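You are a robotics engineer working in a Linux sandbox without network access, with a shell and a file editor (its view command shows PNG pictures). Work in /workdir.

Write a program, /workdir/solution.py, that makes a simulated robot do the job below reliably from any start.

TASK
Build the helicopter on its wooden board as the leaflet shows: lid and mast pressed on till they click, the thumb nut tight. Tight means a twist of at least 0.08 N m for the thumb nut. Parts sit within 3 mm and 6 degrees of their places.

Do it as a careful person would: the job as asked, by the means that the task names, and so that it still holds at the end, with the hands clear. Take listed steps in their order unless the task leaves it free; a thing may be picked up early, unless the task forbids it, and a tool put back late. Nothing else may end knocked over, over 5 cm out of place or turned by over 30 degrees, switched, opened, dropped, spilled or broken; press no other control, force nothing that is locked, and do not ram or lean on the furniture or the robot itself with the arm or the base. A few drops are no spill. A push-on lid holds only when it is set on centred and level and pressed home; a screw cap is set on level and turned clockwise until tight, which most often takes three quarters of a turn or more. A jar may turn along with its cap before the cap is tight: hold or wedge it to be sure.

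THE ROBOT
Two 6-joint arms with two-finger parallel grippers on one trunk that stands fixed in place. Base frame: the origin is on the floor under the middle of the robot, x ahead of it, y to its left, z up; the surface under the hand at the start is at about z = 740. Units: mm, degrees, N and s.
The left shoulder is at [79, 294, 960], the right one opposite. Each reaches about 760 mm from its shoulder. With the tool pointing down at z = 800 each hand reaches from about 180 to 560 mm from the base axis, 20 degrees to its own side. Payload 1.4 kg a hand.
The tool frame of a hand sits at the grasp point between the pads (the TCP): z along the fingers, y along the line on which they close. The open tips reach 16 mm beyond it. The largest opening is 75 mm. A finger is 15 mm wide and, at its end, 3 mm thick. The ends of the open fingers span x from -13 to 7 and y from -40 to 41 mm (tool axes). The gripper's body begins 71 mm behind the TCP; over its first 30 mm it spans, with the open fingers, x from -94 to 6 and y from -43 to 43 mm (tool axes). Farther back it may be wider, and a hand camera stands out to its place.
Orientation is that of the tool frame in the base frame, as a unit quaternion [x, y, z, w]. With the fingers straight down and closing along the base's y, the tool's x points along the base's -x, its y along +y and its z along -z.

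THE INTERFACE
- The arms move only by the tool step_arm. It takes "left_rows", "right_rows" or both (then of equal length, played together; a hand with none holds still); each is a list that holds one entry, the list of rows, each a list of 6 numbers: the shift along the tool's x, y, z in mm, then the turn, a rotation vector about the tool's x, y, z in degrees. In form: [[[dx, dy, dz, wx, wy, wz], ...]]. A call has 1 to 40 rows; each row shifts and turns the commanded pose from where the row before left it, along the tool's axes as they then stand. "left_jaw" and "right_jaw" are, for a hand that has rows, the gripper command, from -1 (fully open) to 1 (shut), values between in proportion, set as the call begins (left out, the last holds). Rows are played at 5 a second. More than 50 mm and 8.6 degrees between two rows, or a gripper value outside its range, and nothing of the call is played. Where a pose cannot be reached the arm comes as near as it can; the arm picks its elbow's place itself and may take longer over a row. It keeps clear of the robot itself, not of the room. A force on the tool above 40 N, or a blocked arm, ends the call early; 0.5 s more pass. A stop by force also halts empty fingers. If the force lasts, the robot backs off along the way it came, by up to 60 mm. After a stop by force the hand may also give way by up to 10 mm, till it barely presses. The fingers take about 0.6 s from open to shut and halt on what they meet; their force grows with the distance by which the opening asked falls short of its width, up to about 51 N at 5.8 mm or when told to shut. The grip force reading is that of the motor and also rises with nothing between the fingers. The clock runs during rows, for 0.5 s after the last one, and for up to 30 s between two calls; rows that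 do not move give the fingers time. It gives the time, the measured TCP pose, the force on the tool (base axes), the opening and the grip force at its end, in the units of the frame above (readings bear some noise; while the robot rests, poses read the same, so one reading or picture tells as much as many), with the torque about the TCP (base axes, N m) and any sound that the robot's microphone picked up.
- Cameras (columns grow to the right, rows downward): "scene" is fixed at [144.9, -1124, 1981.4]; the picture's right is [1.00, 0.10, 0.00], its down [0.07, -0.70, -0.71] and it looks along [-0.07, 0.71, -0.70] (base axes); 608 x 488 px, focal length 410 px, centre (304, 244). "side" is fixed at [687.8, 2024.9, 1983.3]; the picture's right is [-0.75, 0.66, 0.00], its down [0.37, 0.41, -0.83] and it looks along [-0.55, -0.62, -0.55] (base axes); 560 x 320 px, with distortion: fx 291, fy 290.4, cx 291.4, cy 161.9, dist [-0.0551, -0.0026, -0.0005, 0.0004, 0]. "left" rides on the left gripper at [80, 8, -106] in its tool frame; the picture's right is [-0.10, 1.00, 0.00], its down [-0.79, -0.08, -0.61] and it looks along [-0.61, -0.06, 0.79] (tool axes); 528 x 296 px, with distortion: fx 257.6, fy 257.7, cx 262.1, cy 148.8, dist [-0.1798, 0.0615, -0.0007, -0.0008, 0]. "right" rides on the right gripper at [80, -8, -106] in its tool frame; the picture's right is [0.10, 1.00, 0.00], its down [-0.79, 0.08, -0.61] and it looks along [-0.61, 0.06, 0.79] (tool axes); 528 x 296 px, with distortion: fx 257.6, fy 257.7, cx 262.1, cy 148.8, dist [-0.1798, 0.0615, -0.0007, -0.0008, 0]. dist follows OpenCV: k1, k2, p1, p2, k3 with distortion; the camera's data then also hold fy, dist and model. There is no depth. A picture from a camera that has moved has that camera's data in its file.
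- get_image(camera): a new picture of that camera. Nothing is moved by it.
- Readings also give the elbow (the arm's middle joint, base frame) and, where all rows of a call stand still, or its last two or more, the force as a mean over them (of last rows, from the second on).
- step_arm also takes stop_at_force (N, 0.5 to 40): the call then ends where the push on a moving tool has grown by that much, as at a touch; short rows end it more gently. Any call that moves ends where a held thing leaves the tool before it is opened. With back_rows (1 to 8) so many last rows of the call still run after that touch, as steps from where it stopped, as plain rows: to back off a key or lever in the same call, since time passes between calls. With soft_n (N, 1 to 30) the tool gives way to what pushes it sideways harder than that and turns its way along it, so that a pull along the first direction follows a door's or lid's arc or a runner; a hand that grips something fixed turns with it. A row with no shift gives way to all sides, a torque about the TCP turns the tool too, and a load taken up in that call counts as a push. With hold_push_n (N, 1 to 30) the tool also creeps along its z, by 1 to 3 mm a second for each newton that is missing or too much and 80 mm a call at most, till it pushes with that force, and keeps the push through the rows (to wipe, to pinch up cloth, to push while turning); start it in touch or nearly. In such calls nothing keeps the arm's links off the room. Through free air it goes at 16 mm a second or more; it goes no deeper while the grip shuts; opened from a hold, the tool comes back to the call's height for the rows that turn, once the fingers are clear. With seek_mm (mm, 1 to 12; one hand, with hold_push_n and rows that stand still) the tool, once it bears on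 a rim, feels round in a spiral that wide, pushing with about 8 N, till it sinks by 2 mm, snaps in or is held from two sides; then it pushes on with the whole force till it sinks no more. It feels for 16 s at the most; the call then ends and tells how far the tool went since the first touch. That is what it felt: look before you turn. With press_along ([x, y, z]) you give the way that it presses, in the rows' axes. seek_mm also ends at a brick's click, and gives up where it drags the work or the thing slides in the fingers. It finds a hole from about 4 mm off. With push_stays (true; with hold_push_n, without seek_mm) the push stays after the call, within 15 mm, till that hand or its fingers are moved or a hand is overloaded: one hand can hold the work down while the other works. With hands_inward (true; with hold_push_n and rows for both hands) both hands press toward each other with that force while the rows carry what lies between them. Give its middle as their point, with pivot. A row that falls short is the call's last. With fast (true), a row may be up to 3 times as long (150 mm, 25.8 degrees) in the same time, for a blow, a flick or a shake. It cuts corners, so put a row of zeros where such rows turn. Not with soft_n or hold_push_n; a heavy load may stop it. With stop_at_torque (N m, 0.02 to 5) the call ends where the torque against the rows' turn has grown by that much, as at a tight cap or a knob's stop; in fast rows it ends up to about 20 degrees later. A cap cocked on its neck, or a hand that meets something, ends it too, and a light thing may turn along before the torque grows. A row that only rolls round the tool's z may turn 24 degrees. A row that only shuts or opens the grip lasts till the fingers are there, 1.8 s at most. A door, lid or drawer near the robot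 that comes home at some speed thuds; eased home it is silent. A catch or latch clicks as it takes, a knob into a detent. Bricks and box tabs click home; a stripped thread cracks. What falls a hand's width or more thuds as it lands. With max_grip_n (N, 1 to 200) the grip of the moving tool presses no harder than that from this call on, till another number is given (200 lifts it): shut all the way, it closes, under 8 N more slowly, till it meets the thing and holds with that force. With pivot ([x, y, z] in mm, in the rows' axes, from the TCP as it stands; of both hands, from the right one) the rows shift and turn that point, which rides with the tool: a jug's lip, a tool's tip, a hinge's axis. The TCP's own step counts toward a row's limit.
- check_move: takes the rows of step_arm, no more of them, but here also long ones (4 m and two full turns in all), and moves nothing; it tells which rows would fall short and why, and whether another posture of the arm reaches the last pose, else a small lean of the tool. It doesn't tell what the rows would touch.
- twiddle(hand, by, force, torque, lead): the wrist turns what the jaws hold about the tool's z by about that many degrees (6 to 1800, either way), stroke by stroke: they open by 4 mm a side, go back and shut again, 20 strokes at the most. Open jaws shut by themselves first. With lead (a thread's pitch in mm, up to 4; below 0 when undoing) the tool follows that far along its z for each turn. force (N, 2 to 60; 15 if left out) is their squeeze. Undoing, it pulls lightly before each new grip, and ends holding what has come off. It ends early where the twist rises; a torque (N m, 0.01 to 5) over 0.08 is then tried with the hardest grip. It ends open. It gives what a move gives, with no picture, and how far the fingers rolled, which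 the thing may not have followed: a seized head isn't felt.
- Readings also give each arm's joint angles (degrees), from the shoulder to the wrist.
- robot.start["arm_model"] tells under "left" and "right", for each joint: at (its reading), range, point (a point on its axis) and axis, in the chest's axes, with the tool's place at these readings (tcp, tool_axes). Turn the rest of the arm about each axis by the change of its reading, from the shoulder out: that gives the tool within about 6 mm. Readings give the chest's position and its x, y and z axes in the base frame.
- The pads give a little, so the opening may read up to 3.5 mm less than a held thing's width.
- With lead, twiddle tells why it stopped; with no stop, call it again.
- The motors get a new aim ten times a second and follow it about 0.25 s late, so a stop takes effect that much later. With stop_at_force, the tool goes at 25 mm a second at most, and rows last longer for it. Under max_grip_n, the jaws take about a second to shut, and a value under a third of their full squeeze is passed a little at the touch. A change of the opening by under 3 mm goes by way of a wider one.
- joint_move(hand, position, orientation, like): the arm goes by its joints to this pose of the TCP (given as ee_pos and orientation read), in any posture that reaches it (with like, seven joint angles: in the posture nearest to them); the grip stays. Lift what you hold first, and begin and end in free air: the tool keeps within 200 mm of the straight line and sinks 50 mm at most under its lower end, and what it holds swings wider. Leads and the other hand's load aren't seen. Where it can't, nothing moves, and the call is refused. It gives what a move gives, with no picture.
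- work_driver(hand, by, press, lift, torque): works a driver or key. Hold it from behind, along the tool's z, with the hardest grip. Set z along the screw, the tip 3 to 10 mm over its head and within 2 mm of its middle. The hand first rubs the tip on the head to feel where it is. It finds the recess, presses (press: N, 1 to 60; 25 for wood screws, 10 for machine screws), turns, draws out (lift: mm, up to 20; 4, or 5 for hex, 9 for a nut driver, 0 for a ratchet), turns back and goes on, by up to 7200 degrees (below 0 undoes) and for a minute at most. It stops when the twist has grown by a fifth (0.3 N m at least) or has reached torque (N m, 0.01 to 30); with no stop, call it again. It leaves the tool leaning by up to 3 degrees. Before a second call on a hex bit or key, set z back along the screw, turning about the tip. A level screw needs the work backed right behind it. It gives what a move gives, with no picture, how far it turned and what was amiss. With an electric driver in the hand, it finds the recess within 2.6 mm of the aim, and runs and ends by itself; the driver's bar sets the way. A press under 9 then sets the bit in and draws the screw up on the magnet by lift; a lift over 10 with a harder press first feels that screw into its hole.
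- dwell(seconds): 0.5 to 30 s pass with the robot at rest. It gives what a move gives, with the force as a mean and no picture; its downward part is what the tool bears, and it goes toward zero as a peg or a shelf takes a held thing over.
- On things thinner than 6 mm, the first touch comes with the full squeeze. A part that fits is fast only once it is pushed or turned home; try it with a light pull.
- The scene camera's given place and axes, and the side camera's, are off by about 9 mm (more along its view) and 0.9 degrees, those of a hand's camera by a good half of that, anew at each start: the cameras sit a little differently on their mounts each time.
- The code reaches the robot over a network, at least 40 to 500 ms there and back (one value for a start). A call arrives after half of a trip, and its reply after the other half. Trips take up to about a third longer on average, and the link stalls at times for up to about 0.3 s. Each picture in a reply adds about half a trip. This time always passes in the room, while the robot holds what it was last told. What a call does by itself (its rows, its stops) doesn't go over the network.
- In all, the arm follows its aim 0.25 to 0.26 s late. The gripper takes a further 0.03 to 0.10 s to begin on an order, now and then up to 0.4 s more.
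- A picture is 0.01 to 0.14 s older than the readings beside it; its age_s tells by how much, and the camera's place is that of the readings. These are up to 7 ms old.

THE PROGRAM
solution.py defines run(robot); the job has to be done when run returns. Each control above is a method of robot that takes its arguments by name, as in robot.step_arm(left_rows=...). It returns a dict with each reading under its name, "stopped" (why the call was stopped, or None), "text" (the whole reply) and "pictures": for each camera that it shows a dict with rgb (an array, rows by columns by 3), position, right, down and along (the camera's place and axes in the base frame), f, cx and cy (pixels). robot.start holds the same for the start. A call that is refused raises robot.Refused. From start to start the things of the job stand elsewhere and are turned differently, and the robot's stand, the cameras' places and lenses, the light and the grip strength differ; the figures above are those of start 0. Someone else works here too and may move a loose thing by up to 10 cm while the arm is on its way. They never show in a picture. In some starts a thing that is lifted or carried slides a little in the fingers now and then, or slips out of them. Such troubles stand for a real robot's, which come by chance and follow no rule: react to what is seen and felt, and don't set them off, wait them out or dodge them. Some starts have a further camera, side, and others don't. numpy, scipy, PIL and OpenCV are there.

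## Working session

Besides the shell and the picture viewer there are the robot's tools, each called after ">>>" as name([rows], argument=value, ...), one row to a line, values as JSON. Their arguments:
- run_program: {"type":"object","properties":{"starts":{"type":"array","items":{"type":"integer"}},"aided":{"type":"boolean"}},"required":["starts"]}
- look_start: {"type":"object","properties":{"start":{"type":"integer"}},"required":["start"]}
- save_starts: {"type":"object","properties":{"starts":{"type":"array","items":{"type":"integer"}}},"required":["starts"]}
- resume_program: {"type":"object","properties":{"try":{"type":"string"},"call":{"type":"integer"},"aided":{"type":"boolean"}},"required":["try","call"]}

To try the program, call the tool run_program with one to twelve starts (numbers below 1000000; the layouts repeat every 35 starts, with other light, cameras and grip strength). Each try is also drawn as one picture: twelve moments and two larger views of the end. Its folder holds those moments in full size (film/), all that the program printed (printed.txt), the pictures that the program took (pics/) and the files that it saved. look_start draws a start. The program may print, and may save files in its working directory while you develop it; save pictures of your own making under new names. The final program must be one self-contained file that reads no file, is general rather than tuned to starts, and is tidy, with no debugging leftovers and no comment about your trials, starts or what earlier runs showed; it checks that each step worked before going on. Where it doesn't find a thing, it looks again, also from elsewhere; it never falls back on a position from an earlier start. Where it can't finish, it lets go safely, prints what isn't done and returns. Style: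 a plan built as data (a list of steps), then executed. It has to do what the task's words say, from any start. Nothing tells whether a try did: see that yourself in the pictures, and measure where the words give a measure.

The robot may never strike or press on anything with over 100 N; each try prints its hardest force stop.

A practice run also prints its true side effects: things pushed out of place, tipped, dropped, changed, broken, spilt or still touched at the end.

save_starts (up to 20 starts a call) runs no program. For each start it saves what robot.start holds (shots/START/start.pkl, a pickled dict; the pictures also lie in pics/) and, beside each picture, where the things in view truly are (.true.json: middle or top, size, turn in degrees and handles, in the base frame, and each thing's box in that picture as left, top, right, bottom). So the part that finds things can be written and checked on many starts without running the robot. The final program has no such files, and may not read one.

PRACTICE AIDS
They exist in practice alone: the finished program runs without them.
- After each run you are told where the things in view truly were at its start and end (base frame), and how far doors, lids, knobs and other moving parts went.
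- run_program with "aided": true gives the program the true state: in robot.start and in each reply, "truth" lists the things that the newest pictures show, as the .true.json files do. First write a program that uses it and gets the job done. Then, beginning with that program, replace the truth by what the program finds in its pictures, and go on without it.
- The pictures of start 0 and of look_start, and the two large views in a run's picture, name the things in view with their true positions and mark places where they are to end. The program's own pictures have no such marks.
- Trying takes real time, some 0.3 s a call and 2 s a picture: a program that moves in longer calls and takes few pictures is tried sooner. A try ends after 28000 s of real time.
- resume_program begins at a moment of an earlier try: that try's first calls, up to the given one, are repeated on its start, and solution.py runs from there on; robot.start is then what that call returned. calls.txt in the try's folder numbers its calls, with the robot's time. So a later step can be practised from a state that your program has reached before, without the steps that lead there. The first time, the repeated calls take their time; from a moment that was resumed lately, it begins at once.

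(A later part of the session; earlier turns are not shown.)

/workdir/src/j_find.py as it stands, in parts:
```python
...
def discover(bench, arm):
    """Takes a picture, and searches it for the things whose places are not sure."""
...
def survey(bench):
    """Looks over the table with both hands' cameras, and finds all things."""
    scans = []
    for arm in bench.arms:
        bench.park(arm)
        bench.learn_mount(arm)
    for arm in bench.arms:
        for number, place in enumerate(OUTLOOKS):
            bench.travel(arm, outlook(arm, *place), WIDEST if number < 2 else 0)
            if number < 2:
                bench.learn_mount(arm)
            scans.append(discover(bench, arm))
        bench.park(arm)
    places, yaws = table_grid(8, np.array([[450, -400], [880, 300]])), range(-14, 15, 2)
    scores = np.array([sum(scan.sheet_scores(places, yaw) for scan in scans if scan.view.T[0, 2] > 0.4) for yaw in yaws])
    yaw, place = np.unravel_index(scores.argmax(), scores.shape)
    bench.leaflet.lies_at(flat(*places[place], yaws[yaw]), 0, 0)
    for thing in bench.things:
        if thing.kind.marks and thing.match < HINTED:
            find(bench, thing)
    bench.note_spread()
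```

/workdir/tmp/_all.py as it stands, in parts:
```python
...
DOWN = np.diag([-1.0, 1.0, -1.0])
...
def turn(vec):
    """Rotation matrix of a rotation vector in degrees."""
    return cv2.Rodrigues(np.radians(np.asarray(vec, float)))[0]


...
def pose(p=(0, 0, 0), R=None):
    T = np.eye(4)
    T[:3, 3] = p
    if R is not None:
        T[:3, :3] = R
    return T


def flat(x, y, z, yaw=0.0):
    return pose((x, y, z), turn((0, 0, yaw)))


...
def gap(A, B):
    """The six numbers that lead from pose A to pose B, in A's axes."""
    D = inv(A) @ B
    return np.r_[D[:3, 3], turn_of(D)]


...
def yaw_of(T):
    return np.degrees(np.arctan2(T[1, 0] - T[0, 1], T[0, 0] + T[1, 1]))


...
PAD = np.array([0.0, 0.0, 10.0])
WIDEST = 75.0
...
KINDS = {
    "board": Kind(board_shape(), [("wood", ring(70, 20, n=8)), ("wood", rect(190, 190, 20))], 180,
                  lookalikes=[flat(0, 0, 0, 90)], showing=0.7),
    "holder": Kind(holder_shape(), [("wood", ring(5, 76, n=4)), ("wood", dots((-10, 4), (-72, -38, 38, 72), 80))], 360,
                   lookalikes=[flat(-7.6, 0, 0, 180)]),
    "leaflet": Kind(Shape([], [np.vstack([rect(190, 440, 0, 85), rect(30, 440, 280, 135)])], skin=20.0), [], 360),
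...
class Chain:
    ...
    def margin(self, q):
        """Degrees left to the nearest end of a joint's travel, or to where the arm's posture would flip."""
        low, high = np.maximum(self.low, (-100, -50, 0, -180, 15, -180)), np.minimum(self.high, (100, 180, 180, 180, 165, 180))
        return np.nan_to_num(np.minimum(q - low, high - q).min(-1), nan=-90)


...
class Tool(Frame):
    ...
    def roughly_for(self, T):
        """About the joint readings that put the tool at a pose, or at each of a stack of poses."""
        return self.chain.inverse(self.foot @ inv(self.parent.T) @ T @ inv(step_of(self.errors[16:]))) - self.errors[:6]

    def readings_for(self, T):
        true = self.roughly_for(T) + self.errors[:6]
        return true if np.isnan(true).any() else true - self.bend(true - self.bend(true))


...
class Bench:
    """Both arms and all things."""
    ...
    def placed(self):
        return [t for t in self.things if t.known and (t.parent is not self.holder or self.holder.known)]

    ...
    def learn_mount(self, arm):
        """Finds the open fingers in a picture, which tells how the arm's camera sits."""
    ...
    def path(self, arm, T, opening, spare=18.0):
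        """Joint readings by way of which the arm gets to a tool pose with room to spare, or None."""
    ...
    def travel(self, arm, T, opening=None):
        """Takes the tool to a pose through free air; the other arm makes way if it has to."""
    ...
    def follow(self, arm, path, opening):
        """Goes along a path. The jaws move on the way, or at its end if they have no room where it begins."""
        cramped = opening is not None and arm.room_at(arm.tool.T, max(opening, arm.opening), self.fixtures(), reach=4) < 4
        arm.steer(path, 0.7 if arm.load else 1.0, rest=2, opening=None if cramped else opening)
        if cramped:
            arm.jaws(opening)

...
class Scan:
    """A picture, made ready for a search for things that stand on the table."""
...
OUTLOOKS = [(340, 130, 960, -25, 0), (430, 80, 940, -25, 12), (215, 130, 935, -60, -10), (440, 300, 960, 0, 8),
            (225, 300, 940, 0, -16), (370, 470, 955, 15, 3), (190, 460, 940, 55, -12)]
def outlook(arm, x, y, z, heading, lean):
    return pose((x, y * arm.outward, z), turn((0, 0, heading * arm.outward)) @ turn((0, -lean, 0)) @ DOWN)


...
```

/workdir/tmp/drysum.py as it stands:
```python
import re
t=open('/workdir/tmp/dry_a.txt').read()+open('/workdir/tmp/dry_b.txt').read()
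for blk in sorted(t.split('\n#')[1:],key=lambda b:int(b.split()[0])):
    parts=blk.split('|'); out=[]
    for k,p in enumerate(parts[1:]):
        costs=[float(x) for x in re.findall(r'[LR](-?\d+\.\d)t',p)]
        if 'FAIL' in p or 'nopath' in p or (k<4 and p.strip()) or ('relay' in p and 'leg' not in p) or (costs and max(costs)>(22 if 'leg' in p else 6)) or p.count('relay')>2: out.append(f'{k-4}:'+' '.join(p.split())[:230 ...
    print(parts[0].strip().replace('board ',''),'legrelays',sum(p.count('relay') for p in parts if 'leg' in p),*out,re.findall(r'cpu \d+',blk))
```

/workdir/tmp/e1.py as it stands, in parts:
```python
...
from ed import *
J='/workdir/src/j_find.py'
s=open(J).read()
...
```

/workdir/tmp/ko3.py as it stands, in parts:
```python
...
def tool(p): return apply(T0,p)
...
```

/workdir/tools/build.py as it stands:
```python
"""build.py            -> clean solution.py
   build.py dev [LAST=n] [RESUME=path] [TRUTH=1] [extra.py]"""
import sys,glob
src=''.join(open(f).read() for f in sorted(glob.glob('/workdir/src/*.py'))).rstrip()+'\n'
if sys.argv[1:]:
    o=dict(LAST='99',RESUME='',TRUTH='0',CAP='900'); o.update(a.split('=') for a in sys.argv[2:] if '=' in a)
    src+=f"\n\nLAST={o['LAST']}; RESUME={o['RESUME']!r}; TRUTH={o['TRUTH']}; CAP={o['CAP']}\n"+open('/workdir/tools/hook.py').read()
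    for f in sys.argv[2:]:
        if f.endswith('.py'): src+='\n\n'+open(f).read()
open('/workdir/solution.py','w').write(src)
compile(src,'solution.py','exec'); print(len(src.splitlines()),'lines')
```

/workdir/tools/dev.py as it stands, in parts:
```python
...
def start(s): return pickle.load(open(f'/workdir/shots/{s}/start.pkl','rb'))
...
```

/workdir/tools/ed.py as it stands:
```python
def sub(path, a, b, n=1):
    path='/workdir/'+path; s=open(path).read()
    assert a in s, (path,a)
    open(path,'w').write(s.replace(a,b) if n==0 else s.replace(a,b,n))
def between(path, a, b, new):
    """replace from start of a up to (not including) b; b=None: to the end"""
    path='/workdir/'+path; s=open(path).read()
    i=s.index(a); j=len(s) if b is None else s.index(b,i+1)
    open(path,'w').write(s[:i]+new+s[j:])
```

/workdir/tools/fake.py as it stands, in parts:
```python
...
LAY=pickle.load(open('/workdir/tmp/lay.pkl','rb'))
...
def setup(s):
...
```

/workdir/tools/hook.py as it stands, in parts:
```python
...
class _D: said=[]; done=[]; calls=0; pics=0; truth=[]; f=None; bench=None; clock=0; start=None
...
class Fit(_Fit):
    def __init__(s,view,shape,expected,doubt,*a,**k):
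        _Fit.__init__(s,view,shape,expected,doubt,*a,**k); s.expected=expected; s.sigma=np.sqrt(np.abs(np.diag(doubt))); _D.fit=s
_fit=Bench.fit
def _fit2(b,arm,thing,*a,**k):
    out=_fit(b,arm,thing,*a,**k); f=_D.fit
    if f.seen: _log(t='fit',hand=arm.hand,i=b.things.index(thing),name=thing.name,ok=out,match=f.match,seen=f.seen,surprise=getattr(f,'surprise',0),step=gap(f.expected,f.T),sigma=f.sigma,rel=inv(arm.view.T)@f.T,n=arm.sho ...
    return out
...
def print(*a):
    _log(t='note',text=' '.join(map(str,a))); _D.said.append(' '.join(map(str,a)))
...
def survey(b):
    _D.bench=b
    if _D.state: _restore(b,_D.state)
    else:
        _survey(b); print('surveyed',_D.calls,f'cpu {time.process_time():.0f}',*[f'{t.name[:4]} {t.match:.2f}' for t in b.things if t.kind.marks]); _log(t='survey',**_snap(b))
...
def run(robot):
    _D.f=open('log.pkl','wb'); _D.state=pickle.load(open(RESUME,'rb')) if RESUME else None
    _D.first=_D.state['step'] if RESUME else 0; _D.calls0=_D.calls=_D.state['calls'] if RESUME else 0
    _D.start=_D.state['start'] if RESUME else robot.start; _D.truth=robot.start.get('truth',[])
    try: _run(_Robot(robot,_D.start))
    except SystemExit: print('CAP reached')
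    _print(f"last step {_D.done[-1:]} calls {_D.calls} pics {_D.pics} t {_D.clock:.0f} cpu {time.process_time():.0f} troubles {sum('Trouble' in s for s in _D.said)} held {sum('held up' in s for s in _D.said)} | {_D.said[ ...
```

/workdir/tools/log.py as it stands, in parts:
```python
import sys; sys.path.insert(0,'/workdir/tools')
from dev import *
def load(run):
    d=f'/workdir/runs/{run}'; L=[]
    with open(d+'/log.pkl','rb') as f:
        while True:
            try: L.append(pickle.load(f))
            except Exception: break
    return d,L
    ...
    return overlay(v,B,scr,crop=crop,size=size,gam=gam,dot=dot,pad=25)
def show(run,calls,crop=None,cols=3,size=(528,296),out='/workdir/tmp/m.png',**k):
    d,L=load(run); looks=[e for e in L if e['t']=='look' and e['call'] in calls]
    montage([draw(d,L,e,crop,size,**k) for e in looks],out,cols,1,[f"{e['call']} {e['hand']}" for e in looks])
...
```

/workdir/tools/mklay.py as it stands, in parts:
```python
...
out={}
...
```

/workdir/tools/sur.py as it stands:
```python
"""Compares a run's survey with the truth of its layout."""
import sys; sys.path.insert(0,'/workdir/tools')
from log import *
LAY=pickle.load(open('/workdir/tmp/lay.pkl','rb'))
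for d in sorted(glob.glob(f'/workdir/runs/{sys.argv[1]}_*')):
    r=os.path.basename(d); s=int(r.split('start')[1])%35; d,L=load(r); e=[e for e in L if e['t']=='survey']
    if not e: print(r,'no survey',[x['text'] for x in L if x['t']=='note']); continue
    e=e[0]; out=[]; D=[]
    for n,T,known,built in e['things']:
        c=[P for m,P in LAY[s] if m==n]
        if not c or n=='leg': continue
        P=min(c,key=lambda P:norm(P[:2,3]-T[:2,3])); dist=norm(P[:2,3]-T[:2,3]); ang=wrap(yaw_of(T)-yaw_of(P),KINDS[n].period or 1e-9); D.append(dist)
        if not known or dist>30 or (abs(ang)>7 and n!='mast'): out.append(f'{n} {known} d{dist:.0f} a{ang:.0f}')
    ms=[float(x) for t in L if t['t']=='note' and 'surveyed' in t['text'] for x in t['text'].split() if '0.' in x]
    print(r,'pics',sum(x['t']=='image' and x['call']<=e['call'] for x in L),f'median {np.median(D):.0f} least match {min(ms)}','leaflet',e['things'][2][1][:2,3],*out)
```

```bash
cd /workdir; export OMP_NUM_THREADS=1 OPENBLAS_NUM_THREADS=1; cat > tools/replay.py <<'E'
"""A robot that repeats a run's logged replies."""
import sys; sys.path.insert(0,'/workdir/tools')
import dev
from log import *
class End(Exception): pass
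class Replay:
    def __init__(s,run):
        s.d,s.L=load(run); s.ev=[e for e in s.L if e['t'] in('call','image')]; s.k=0
        s.fs=sorted((f for f in glob.glob(s.d+'/pics/*_left.png')+glob.glob(s.d+'/pics/*_right.png') if not os.path.basename(f).startswith('000')),key=lambda f:int(os.path.basename(f).split('_')[0]))
        f=glob.glob(s.d+'/start.pkl')+glob.glob(s.d+'/state*.pkl')
        s.start=pickle.load(open(f[0],'rb'))['start'] if f else start(int(run.split('start')[1]))
    def next(s,t):
        if s.k>=len(s.ev) or s.ev[s.k]['t']!=t: raise End(s.k)
        s.k+=1; return s.ev[s.k-1]
    def step_arm(s,**k): return s.next('call')['r']
    def get_image(s,camera):
        e=s.next('image'); assert e['hand']==camera
        return {'pictures':{camera:dict(e['p'],rgb=cv2.imread(s.fs[e['n']-1])[:,:,::-1])}}
E
python - <<'E'
import sys; sys.path.insert(0,'/workdir/tools')
from ed import *
sub('tools/hook.py',"    try: _run(","    pickle.dump({'start':{n:v for n,v in _D.start.items() if n!='truth'}},open('start.pkl','wb'))\n    try: _run(")
from replay import *
r=Replay('015_start13'); b=Bench(r)
_v=Scan.verify
def v(s,kind,T,slant,riders):
    o=_v(s,kind,T,slant,riders); print('  ',[n for n in KINDS if KINDS[n] is kind][0],T[:2,3],round(yaw_of(T)),round(slant,1),round(o[0],2),o[2].seen) if o[0]>.25 else 0; return o
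Scan.verify=v
try: survey(b)
except Exception as e: print(repr(e))
a=b.arms[0]; print(a.tool.errors,a.tool.parent.T[:3,3],[ (t.name,t.T[:3,3]) for t in b.placed()])
T=outlook(a,*OUTLOOKS[1]); print(a.chain.margin(a.tool.readings_for(T)),a.tool.readings_for(T))
cv2.imwrite('/workdir/tmp/m.png',cv2.resize(a.view.rgb[::-1,::-1,::-1].astype(np.uint8),None,fx=1.5,fy=1.5))
E
```

```text
   holder [345. -25.] 0 3.1 0.25 352
   holder [337.4 -25. ] 180 3.1 0.26 353
   holder [345. -45.] 0 3.1 0.28 351
   holder [337.4 -45. ] 180 3.1 0.28 353
   cell [387. 141.] 167 3.1 0.82 96
   cell [426. 237.] 13 3.1 0.74 126
   cell [381. 147.] 90 3.1 0.45 112
   cell [417. 228.] 103 3.1 0.39 120
   mast [ 354. -255.] 8 0.6 0.58 221
   mast [ 354. -255.] 65 0.6 0.58 214
   mast [ 351. -240.] 8 0.6 0.47 218
   mast [ 351. -237.] 65 0.6 0.47 217
   spacer [ 305. -146.] 0 0.4 0.72 57
   spacer [ 303. -130.] 0 0.4 0.38 59
   nut [ 325. -374.] 0 0.4 0.7 57
   nut [711.  76.] 0 0.4 0.33 49
End(7)
[ 0.03 -0.1  -0.08 -0.89  0.67 -0.18 -0.08 -0.04 -0.06  0.    0.   -0.   -0.   -0.    0.   -0.    0.   -0.    0.   -0.   -0.    0.  ] [ 59.41 300.   918.83] [('mast', array([ 360.64, -253.  ,  740.  ])), ('nut', array([ 325.2, -372.5,  740. ])), ('cell', array([399.9 , 137.91, 740.  ])), ('spacer', array([ 304.21, -144.99,  740.  ])), ('cell', array([440.13, 235.73, 740.  ]))]
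20.827895608098657 [30.53 36.07 66.92 67.17 90.46  5.63]
```

View /workdir/tmp/m.png

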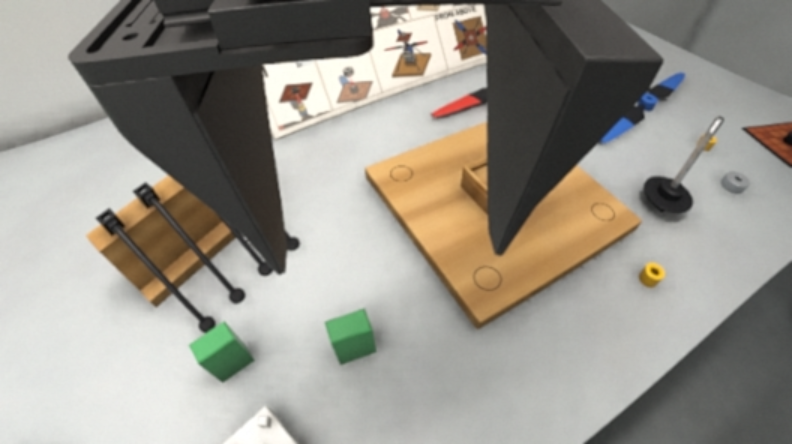

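```bash
cd /workdir; export OMP_NUM_THREADS=1 OPENBLAS_NUM_THREADS=1; python - <<'E'
import sys; sys.path.insert(0,'/workdir/tools')
from ed import *
sub('tools/hook.py',"s.expected=expected;","s.exp=expected;")
sub('tools/hook.py',"gap(f.expected,f.T)","gap(f.exp,f.T)")
sub('src/j_find.py','''            bench.travel(arm, outlook(arm, *place), WIDEST if number < 2 else 0)
            if number < 2:
                bench.learn_mount(arm)
            scans.append(discover(bench, arm))
''','''            opening = WIDEST if number < 2 else 0
            path = bench.path(arm, outlook(arm, *place), opening)
            if path:
                bench.follow(arm, path, opening)
                if opening:
                    bench.learn_mount(arm)
                scans.append(discover(bench, arm))
''')
E
python tools/build.py dev tmp/nutexp.py CAP=1600; python tmp/drysum.py
```

```text
2104 lines
0 [465. -20.] legrelays 3 ['cpu 37']
1 [415. -70.] legrelays 2 ['cpu 55']
2 [ 365. -120.] legrelays 2 ['cpu 90']
3 [465. -20.] legrelays 2 -1:R7.0t0>relay[6s] 7:leg FAIL no grasp of the leg is within reach ['cpu 53']
4 [515. -20.] legrelays 2 -3:L7.5t0>relay[8s] -1:FAIL no grasp of the nut is within reach 1:cell FAIL no grasp of the cell is within reach 2:cell FAIL no grasp of the cell is within reach []
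5 [465. -70.] legrelays 2 7:leg FAIL no grasp of the leg is within reach []
```

>>> run_program(starts=[13,16], aided=true)

```text
start 13: the program crashed; ended at 1262 s after 687 calls; force stops 0; side effects: none; picture: runs/016_start13/film.png
truly, at the start (base frame, mm): fuselage middle [397.0, 432.0, 762.0], turned 39.0 degrees; flight cell middle [432.0, 238.0, 765.0], turned -169.0 degrees; flight cell middle [394.0, 139.0, 765.0], turned 172.0 degrees; landing leg middle [519.0, 270.0, 789.0], turned -155.0 degrees; landing leg middle [535.0, 235.0, 789.0], turned -155.0 degrees; landing leg middle [551.0, 201.0, 789.0], turned -155.0 degrees; landing leg middle [567.0, 166.0, 789.0], turned -155.0 degrees; red rotor middle [647.0, -242.0, 748.0], turned 95.0 degrees; mast spacer middle [307.0, -142.0, 748.0], turned -115.0 degrees; blue rotor middle [507.0, -406.0, 748.0], turned -79.0 degrees; mast spacer middle [401.0, -402.0, 748.0], turned -166.0 degrees; solar panel middle [338.0, -528.0, 748.0], turned 160.0 degrees; fuselage lid middle [344.0, 234.0, 757.0], turned 17.0 degrees; rotor mast middle [365.0, -243.0, 802.0], turned 81.0 degrees; thumb nut middle [335.0, -360.0, 747.0], turned 33.0 degrees; leg holder middle [588.0, 239.0, 787.0], turned -65.0 degrees
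truly, at the end (base frame, mm): fuselage middle [465.0, -70.0, 804.0], turned -90.0 degrees; flight cell middle [466.0, -81.0, 811.0], turned 90.0 degrees; flight cell middle [465.0, -58.0, 811.0], turned 90.0 degrees; landing leg middle [419.0, -117.0, 809.0], turned -135.0 degrees; landing leg middle [418.0, -22.0, 809.0], turned 135.0 degrees; landing leg middle [513.0, -117.0, 809.0], turned -46.0 degrees; landing leg middle [513.0, -22.0, 809.0], turned 45.0 degrees; red rotor middle [465.0, -70.0, 882.0], turned 105.0 degrees; mast spacer middle [465.0, -69.0, 898.0], turned 164.0 degrees; blue rotor middle [466.0, -69.0, 914.0], turned -145.0 degrees; solar panel middle [466.0, -69.0, 946.0], turned -89.0 degrees; fuselage lid middle [466.0, -69.0, 837.0], turned -90.0 degrees; rotor mast middle [466.0, -69.0, 904.0], turned 91.0 degrees; thumb nut middle [391.0, -389.0, 747.0], turned 47.0 degrees; build board middle [465.0, -70.0, 765.0], turned -90.0 degrees; leg holder middle [589.0, 240.0, 787.0], turned -64.0 degrees
Traceback (most recent call last):
  File "solution.py", line 2065, in run
    try: _run(_Robot(robot,_D.start))
         ~~~~^^^^^^^^^^^^^^^^^^^^^^^^
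  File "solution.py", line 1967, in run
    if not carry_out(bench, action, step) and action is build:
           ~~~~~~~~~^^^^^^^^^^^^^^^^^^^^^
  File "solution.py", line 2050, in carry_out
    ok=_carry_out(b,action,step); print(k,step.part,'ok' if ok else 'FAILED',f't={_D.clock:.0f} pics={_D.pics} cpu={time.process_time():.0f}'); _D.done.append(k if ok else -k)
  File "solution.py", line 1953, in carry_out
    if action(bench, step):
       ~~~~~~^^^^^^^^^^^^^
  File "solution.py", line 1892, in build
    thing = choose(bench, step, goal)
  File "solution.py", line 1884, in choose
    locate(bench, thing)
    ~~~~~~^^^^^^^^^^^^^^
  File "solution.py", line 1875, in locate
    find(bench, root)
    ~~~~^^^^^^^^^^^^^
  File "solution.py", line 1567, in find
    spots = [thing.T[:3, 3]] * 2 * (thing.T[2, 3] > 0) + [np.array(hint[1:]) for hint in sorted(bench.hints.pop(thing.name, []))[:-4:-1]]
            ~~~~~~~~~~~~~~~~~~~~~^~~~~~~~~~~~~~~~~~~~~
TypeError: can't multiply sequence by non-int of type 'numpy.bool'

start 16: the program ran to its end; ended at 1138 s after 730 calls; force stops 0; side effects: none; picture: runs/016_start16/film.png
truly, at the start (base frame, mm): fuselage middle [329.0, 202.0, 762.0], turned 129.0 degrees; flight cell middle [251.0, 250.0, 765.0], turned 27.0 degrees; flight cell middle [309.0, 105.0, 765.0], turned 71.0 degrees; landing leg middle [476.0, 247.0, 789.0], turned -173.0 degrees; landing leg middle [480.0, 210.0, 789.0], turned -173.0 degrees; landing leg middle [485.0, 172.0, 789.0], turned -173.0 degrees; landing leg middle [489.0, 134.0, 789.0], turned -173.0 degrees; red rotor middle [592.0, -367.0, 748.0], turned -71.0 degrees; mast spacer middle [255.0, -31.0, 748.0], turned -166.0 degrees; blue rotor middle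 [451.0, -408.0, 748.0], turned -103.0 degrees; mast spacer middle [230.0, -106.0, 748.0], turned -178.0 degrees; solar panel middle [276.0, -335.0, 748.0], turned 80.0 degrees; fuselage lid middle [350.0, 428.0, 757.0], turned -30.0 degrees; rotor mast middle [230.0, -220.0, 802.0], turned 93.0 degrees; thumb nut middle [300.0, -218.0, 747.0], turned -153.0 degrees; build board middle [415.0, -70.0, 765.0], turned -90.0 degrees
truly, at the end (base frame, mm): fuselage middle [415.0, -70.0, 804.0], turned 90.0 degrees; flight cell middle [415.0, -82.0, 811.0], turned 90.0 degrees; landing leg middle [463.0, -22.0, 809.0], turned 45.0 degrees; landing leg middle [462.0, -117.0, 809.0], turned -46.0 degrees; landing leg middle [368.0, -22.0, 809.0], turned 135.0 degrees; landing leg middle [368.0, -116.0, 809.0], turned -135.0 degrees; red rotor middle [416.0, -69.0, 882.0], turned -77.0 degrees; mast spacer middle [416.0, -69.0, 898.0], turned 126.0 degrees; blue rotor middle [416.0, -69.0, 914.0], turned -145.0 degrees; solar panel middle [416.0, -69.0, 946.0], turned -179.0 degrees; fuselage lid middle [415.0, -69.0, 837.0], turned -90.0 degrees; rotor mast middle [415.0, -69.0, 904.0], turned 0.0 degrees; thumb nut middle [415.0, -69.0, 969.0], turned -12.0 degrees; leg holder middle [534.0, 198.0, 787.0], turned -85.0 degrees
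last step [14] calls 730 pics 247 t 1138 cpu 169 troubles 1 held 1 | The helicopter is built.
```

```bash
cd /workdir; export OMP_NUM_THREADS=1 OPENBLAS_NUM_THREADS=1; python tools/sur.py 016; python tools/log.py 016_start16 0 2000 n | cut -c1-200 | grep -v "## plan" ; python tools/log.py 016_start13 0 2000 n | cut -c1-200 | grep -v "## plan"; python tmp/drysum.py
```

```text
016_start13 pics 20 median 4 least match 0.6 leaflet [730. -96.]
016_start16 pics 20 median 3 least match 0.62 leaflet [642.  40.]
38 ## surveyed 38 cpu 39 boar 0.76 hold 0.72 fuse 0.64 lid 0.63 mast 0.75 red  0.62 blue 0.71 pane 0.84 nut 0.78 cell 0.76 spac 0.86 cell 0.72 spac 0.85
74 ## 0 fuselage ok t=154 pics=33 cpu=59
110 ## 1 cell ok t=205 pics=46 cpu=63
146 ## 2 cell ok t=260 pics=59 cpu=68
189 ## 3 lid ok t=317 pics=72 cpu=74
227 ## 4 leg ok t=372 pics=86 cpu=78
261 ## 5 leg ok t=415 pics=100 cpu=84
312 ## 6 leg ok t=498 pics=119 cpu=93
353 ## The leg was held up 10.4 mm above its place.
374 ## 7 leg ok t=582 pics=142 cpu=102
377 ## Trouble: the right arm finds no free way.
414 ## 8 mast ok t=648 pics=156 cpu=113
456 ## 9 red rotor ok t=714 pics=169 cpu=119
498 ## 10 spacer ok t=782 pics=182 cpu=133
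537 ## 11 blue rotor ok t=840 pics=195 cpu=139
574 ## 12 spacer ok t=899 pics=208 cpu=147
610 ## 13 panel ok t=955 pics=221 cpu=153
641 ## nut rests 6.523486985594218 [-1.3 -1.2  8.  -2.1  0.8  0. ] ([417.0, -69.0, 969.0], 176.0)
641 ## range -5 10 tilt 43.32515042663738
644 ## stroke 0 5 w 26.2 off [0.1 0.9 0.8] miss [-1.2 -0.4  7.4 -2.8  1.3 -0. ] [True] ([415.0, -69.0, 969.0], 172.0) 'popsnap'
650 ## stroke 1 20 w 27.2 off [-1.3  0.6 -0.4] miss [-1.2  0.   7.4 -2.3  1.6 -0. ] [True] ([415.0, -69.0, 969.0], 158.0) 'popsnap'
656 ## stroke 2 35 w 26.9 off [-1.   0.8 -0.5] miss [-1.3  0.   7.5 -1.9  1.8 -0. ] [True] ([415.0, -69.0, 969.0], 144.0) 'popsnap'
662 ## stroke 3 50 w 27.2 off [-1.4  0.6 -0.8] miss [-1.3  0.1  7.5 -1.5  2.  -0. ] [True] ([415.0, -69.0, 969.0], 130.0) 'popsnap'
668 ## stroke 4 65 w 27.2 off [-0.9 -0.9 -1.9] miss [-1.3  0.2  7.4 -1.1  2.2 -0. ] [True] ([415.0, -69.0, 969.0], 115.0) 'popsnap'
674 ## stroke 5 80 w 27.2 off [-1.2  0.9 -0.6] miss [-1.3  0.2  7.4 -0.8  2.4 -0. ] [True] ([415.0, -69.0, 969.0], 101.0) 'popsnap'
680 ## stroke 6 95 w 27.2 off [-1.   0.9 -0.1] miss [-1.3  0.3  7.3 -0.5  2.4 -0. ] [True] ([415.0, -69.0, 969.0], 87.0) 'popsnap'
686 ## stroke 7 110 w 27.2 off [-1.3 -0.1 -2.2] miss [-1.3  0.3  7.3 -0.3  2.4 -0. ] [True] ([415.0, -69.0, 969.0], 73.0) 'popsnap'
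692 ## stroke 8 125 w 27.5 off [-1.4  0.6 -2.8] miss [-1.2  0.4  7.2 -0.1  2.5 -0. ] [True] ([415.0, -69.0, 969.0], 59.0) 'popsnap'
698 ## stroke 9 140 w 26.9 off [-1.5  0.7 -2.3] miss [-1.2  0.5  7.2  0.1  2.5 -0. ] [True] ([415.0, -69.0, 969.0], 45.0) 'popsnap'
704 ## stroke 10 155 w 27.5 off [-1.4  0.5 -1.4] miss [-1.2  0.5  7.2  0.2  2.5 -0. ] [True] ([415.0, -69.0, 969.0], 31.0) 'popsnap'
710 ## stroke 11 170 w 26.9 off [-1.2 -0.1 -2.4] miss [-1.1  0.6  7.1  0.4  2.5 -0. ] [True] ([415.0, -69.0, 969.0], 17.0) 'popsnap'
716 ## stroke 12 185 w 27.2 off [-1.8  0.8 -2.2] miss [-1.1  0.6  7.   0.5  2.4 -0. ] [True] ([415.0, -69.0, 969.0], 2.0) 'popsnap'
722 ## stroke 13 200 w 26.6 off [-1.   0.3 -1.6] miss [-1.   0.7  7.   0.6  2.4 -0. ] [True] ([415.0, -69.0, 969.0], -12.0) 'popsnap'
728 ## ([415.0, -69.0, 969.0], -12.0)
728 ## 14 nut ok t=1130 pics=247 cpu=169
728 ## The helicopter is built.
38 ## surveyed 38 cpu 32 boar 0.75 hold 0.71 fuse 0.60 lid 0.69 mast 0.72 red  0.67 blue 0.72 pane 0.84 nut 0.87 cell 0.90 spac 0.90 cell 0.78 spac 0.72
77 ## 0 fuselage ok t=179 pics=33 cpu=57
116 ## 1 cell ok t=248 pics=46 cpu=61
151 ## 2 cell ok t=311 pics=59 cpu=66
195 ## 3 lid ok t=383 pics=72 cpu=72
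236 ## The leg was held up 11.6 mm above its place.
260 ## 4 leg ok t=497 pics=95 cpu=80
315 ## 5 leg ok t=599 pics=114 cpu=87
350 ## 6 leg ok t=662 pics=128 cpu=92
405 ## The leg was held up 11.6 mm above its place.
425 ## 7 leg ok t=794 pics=156 cpu=102
461 ## 8 mast ok t=855 pics=170 cpu=109
503 ## 9 red rotor ok t=927 pics=183 cpu=113
548 ## 10 spacer ok t=1009 pics=196 cpu=125
587 ## 11 blue rotor ok t=1080 pics=209 cpu=131
615 ## The spacer was held up 41.9 mm above its place.
646 ## 12 spacer ok t=1185 pics=226 cpu=149
684 ## 13 panel ok t=1250 pics=239 cpu=154
687 ## Trouble: the nut is not where it was.
0 [465. -20.] legrelays 3 ['cpu 37']
1 [415. -70.] legrelays 2 ['cpu 55']
2 [ 365. -120.] legrelays 2 ['cpu 90']
3 [465. -20.] legrelays 2 -1:R7.0t0>relay[6s] 7:leg FAIL no grasp of the leg is within reach ['cpu 53']
4 [515. -20.] legrelays 2 -3:L7.5t0>relay[8s] -1:FAIL no grasp of the nut is within reach 1:cell FAIL no grasp of the cell is within reach 2:cell FAIL no grasp of the cell is within reach []
5 [465. -70.] legrelays 2 7:leg FAIL no grasp of the leg is within reach []
```

```bash
cd /workdir; export OMP_NUM_THREADS=1 OPENBLAS_NUM_THREADS=1; which setsid nohup; ps aux | grep fake | head -3; python tools/log.py 016_start16 625 662 cm | cut -c1-170; grep -h "snap\|pop" runs/016_start16/calls.txt | head -3; python - <<'E'
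import sys; sys.path.insert(0,'/workdir/tools')
from log import *
d,L=load('016_start16')
print([(e['call'],e['r']['heard']) for e in L if e['t']=='call' and e['r'].get('heard')])
print([e for e in L if e['t']=='call' and e['call']==648][0]['r']['text'])
print([t for t in [e for e in L if e['t']=='image'][-1]['truth'] if 'nut' in t['name'] or 'mast' in t['name']])
E
```

```text
/bin/nohup
agent     5906  0.0  0.0   4320  2644 ?        S    18:23   0:00 grep fake
626 r 4 p 417.2 -76.9 1005.0 lag -2.2 1.0 2.0 0.2d F -0 1 1 w 26.2  
627 r 3 p 418.0 -78.5 996.7 lag -1.8 -0.1 0.3 0.4d F 0 0 2 w 26.2  
630 r 2 p 418.7 -78.7 994.2 lag -1.9 0.6 1.1 0.2d F 0 1 2 w 26.2  
633 r 3 p 419.1 -79.3 990.6 lag -1.6 0.4 0.2 0.5d F -0 0 1 w 26.2  
      miss -0.5 0.3 13.3 0.3 0.4 -0.0
634 r 2 p 419.8 -79.0 988.6 lag -0.7 0.5 -0.2 0.5d F -3 -0 -1 w 26.2  
      miss -1.0 0.0 11.3 0.3 0.0 0.0
635 r 2 p 419.1 -79.5 987.2 lag -1.3 -0.1 0.4 0.3d F 0 1 1 w 26.2  
      miss -0.4 0.6 9.9 0.1 -0.2 0.0
636 r 2 p 419.9 -79.2 985.2 lag -0.4 0.1 0.4 0.6d F -1 -0 1 w 26.2  
      miss -1.4 0.4 7.9 0.2 0.3 0.0
637 r 2 p 419.6 -78.3 984.8 lag -0.7 0.9 2.0 0.7d F 1 0 3 w 26.2  
      miss -1.2 -0.7 7.6 -0.5 0.5 0.0
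638 r 2 p 419.3 -78.0 984.6 lag -0.9 1.2 3.8 1.1d F 0 -0 4 w 26.2  
      miss -1.0 -1.1 7.4 -0.9 0.6 0.0
639 r 4 p 418.7 -76.1 983.6 lag -1.5 3.0 8.8 2.2d F -1 -2 6 w 26.2  pop
      miss -0.4 -3.5 6.5 -2.2 0.6 0.0
      miss -1.3 -1.2 8.0 -2.1 0.8 0.0
642 r 3 p 418.6 -77.2 984.7 lag -1.5 0.5 3.0 1.3d F 3 -2 2 w 26.2  
643 r 4 p 418.8 -77.5 984.9 lag -1.3 0.2 3.2 1.4d F -0 -1 -1 w 38.1  snap
      miss -1.2 -0.4 7.4 -2.8 1.3 -0.0
645 r 4 p 421.3 -75.2 985.8 lag -1.3 0.5 1.6 0.6d F -3 -2 -0 w 38.1  
646 r 2 p 420.8 -76.4 984.1 lag -1.5 0.9 0.5 0.7d F 6 -0 -0 w 38.1  
647 r 4 p 420.6 -76.9 984.8 lag -1.7 0.4 1.2 0.3d F 2 -0 1 w 27.2  
648 r 5 p 417.0 -77.5 984.3 lag -2.6 1.1 2.4 1.4d F 3 -0 1 w 27.2  
649 r 4 p 417.2 -78.3 982.4 lag -2.4 0.3 0.5 0.7d F 2 0 -0 w 38.1  
      miss -1.2 0.0 7.4 -2.3 1.6 -0.0
651 r 4 p 420.8 -77.6 984.6 lag -1.4 0.3 0.6 0.4d F -4 0 -0 w 38.1  
652 r 2 p 420.8 -77.5 984.6 lag -1.4 0.3 0.6 0.3d F -3 -0 0 w 38.1  
653 r 4 p 420.6 -77.2 984.7 lag -1.6 0.6 0.7 0.3d F 1 -1 0 w 26.9  
654 r 5 p 417.3 -77.4 984.2 lag -2.2 1.1 2.2 1.5d F 3 -1 2 w 26.9  
655 r 4 p 416.7 -77.8 982.7 lag -2.8 0.7 0.7 0.7d F 3 -0 0 w 38.1  
      miss -1.3 0.0 7.5 -1.9 1.8 -0.0
657 r 4 p 420.4 -77.0 985.8 lag -1.8 0.6 1.6 0.5d F -4 0 -1 w 38.1  
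658 r 2 p 420.5 -76.7 986.0 lag -1.9 1.1 2.4 0.4d F -3 0 0 w 38.1  
659 r 4 p 419.6 -77.0 984.4 lag -2.8 0.8 0.8 0.6d F 0 1 1 w 27.2  
660 r 5 p 416.9 -77.6 983.8 lag -2.8 1.5 3.0 1.6d F 3 -0 2 w 27.2  
661 r 4 p 417.1 -77.8 982.1 lag -2.6 1.3 1.3 1.1d F 2 -0 1 w 38.1  
      miss -1.3 0.1 7.5 -1.5 2.0 -0.0
[(184, 'snap'), (407, 'snap'), (639, 'pop'), (643, 'snap')]
clock: 1013.8
left_ee_pos: [353.1, -26.5, 1023.8]
left_orientation: [-0.023, 0.908, -0.329, 0.258]
left_ft_force: [-0.5, 0.0, 0.3]
left_moment: [0.03, 0.05, -0.05]
left_gripper_width: 74.6
left_grasp_force: 0.0
left_joint angles: [41.2, 1.3, 0.0, 107.8, 21.7, 83.0, 47.4]
left_elbow: [79.9, 283.2, 1223.9]
right_ee_pos: [417.0, -77.5, 984.3]
right_orientation: [0.639, 0.665, 0.261, -0.284]
right_ft_force: [3.2, -0.5, 1.1]
right_moment: [-0.07, 0.01, 0.02]
right_gripper_width: 27.2
right_grasp_force: 10.9
right_joint angles: [11.4, 21.8, 0.0, 96.2, 54.2, 45.1, 102.4]
right_elbow: [176.1, -277.0, 1205.3]
right joints allow a turn about the tool's z of: [10.0, -230.0]
chest position: [-0.2, -0.1, 960.1]
chest axes: [[1.0, 0.0, 0.0], [0.0, 1.0, 0.0], [0.0, 0.0, 1.0]]
[{'name': 'mast spacer', 'centre': [416.0, -69.0, 898.0], 'size': [20.0, 20.0, 16.0], 'yaw': 126.0, 'tilt': 0, 'foot_top_z': [890.0, 906.0]}, {'name': 'rotor mast', 'centre': [415.0, -69.0, 904.0], 'size': [58.0, 58.0, 124.0], 'yaw': 0.0, 'tilt': 0, 'foot_top_z': [842.0, 966.0]}, {'name': 'thumb nut', 'centre': [415.0, -69.0, 969.0], 'size': [28.0, 28.0, 14.0], 'yaw': -12.0, 'tilt': 0, 'foot_top_z': [962.0, 976.0]}]which: no setsid in (/usr/local/sbin:/usr/local/bin:/usr/sbin:/usr/bin:/sbin:/bin)
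```

```bash
cd /workdir; export OMP_NUM_THREADS=1 OPENBLAS_NUM_THREADS=1; cat > tmp/sweep.py <<'E'
import sys; sys.path.insert(0,'/workdir/tools')
from fake import *
r,b=setup(16)
boards=sorted({tuple(T[:2,3].round()) for s in range(35) for n,T in LAY[s] if n=='board'})
cnt=collections.Counter(tuple(T[:2,3].round()) for s in range(35) for n,T in LAY[s] if n=='board')
def run_(ok):
    best=0;c=0
    for v in np.r_[ok,ok]:
        c=c+1 if v else 0; best=max(best,c)
    return min(best,len(ok))*3
for x,y in boards:
    arm=b.arms[1]; out=[]
    for tilt in (0,6,12,18,24,30,36,45,54,63):
        o=[]
        for flip in (0,180):
            T=np.array([flat(x,y,968,a)@pose(R=turn((0,-tilt,0))@turn((0,0,flip))@DOWN)@pose(-PAD) for a in range(-180,180,3)])
            o.append(run_(arm.chain.margin(arm.tool.roughly_for(T))>5))
        out.append(f'{tilt}:{o[0]}/{o[1]}')
    print(int(x),int(y),cnt[x,y],*out)
print(b.arms[1].chain.low,b.arms[1].chain.high)
E
python tmp/sweep.py
```

```text
365 -170 2 0:240/240 6:234/72 12:228/57 18:207/51 24:192/48 30:186/48 36:177/45 45:168/42 54:162/39 63:153/33
365 -120 1 0:240/240 6:234/57 12:219/48 18:198/45 24:189/42 30:180/42 36:174/42 45:168/39 54:159/36 63:153/30
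365 -70 2 0:54/54 6:234/42 12:192/39 18:183/39 24:177/39 30:174/39 36:171/36 45:165/33 54:159/30 63:153/27
415 -170 1 0:63/63 6:234/42 12:198/39 18:186/39 24:180/39 30:174/39 36:171/36 45:165/36 54:159/33 63:153/30
415 -70 4 0:0/0 6:0/21 12:141/24 18:153/27 24:159/27 30:159/30 36:159/30 45:159/30 54:159/27 63:153/24
415 -20 7 0:0/0 6:0/3 12:72/15 18:129/21 24:144/24 30:150/27 36:153/27 45:153/27 54:153/24 63:150/21
465 -170 1 0:0/0 6:0/18 12:138/24 18:153/27 24:159/27 30:159/30 36:159/30 45:159/30 54:156/27 63:153/24
465 -120 5 0:0/0 6:0/9 12:99/18 18:135/24 24:147/24 30:153/24 36:153/27 45:153/27 54:153/24 63:153/21
465 -70 3 0:0/0 6:0/0 12:0/9 18:111/15 24:135/21 30:141/21 36:147/21 45:150/24 54:153/21 63:150/21
465 -20 3 0:0/0 6:0/0 12:0/0 18:54/9 24:108/12 30:126/15 36:138/21 45:144/18 54:144/18 63:150/18
465 30 1 0:0/0 6:0/0 12:0/0 18:0/0 24:54/3 30:99/12 36:117/15 45:132/15 54:141/15 63:141/15
515 -170 2 0:0/0 6:0/0 12:0/6 18:99/15 24:126/18 30:138/21 36:144/24 45:150/24 54:150/21 63:150/21
515 -20 2 0:0/0 6:0/0 12:0/0 18:0/0 24:0/3 30:84/6 36:108/9 45:126/12 54:138/15 63:138/12
515 30 1 0:0/0 6:0/0 12:0/0 18:0/0 24:0/0 30:0/0 36:75/3 45:105/6 54:123/9 63:129/9
[-148.  -88.   14.  -88.    2. -118.] [173. 118. 175.  88. 178. 118.]
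```

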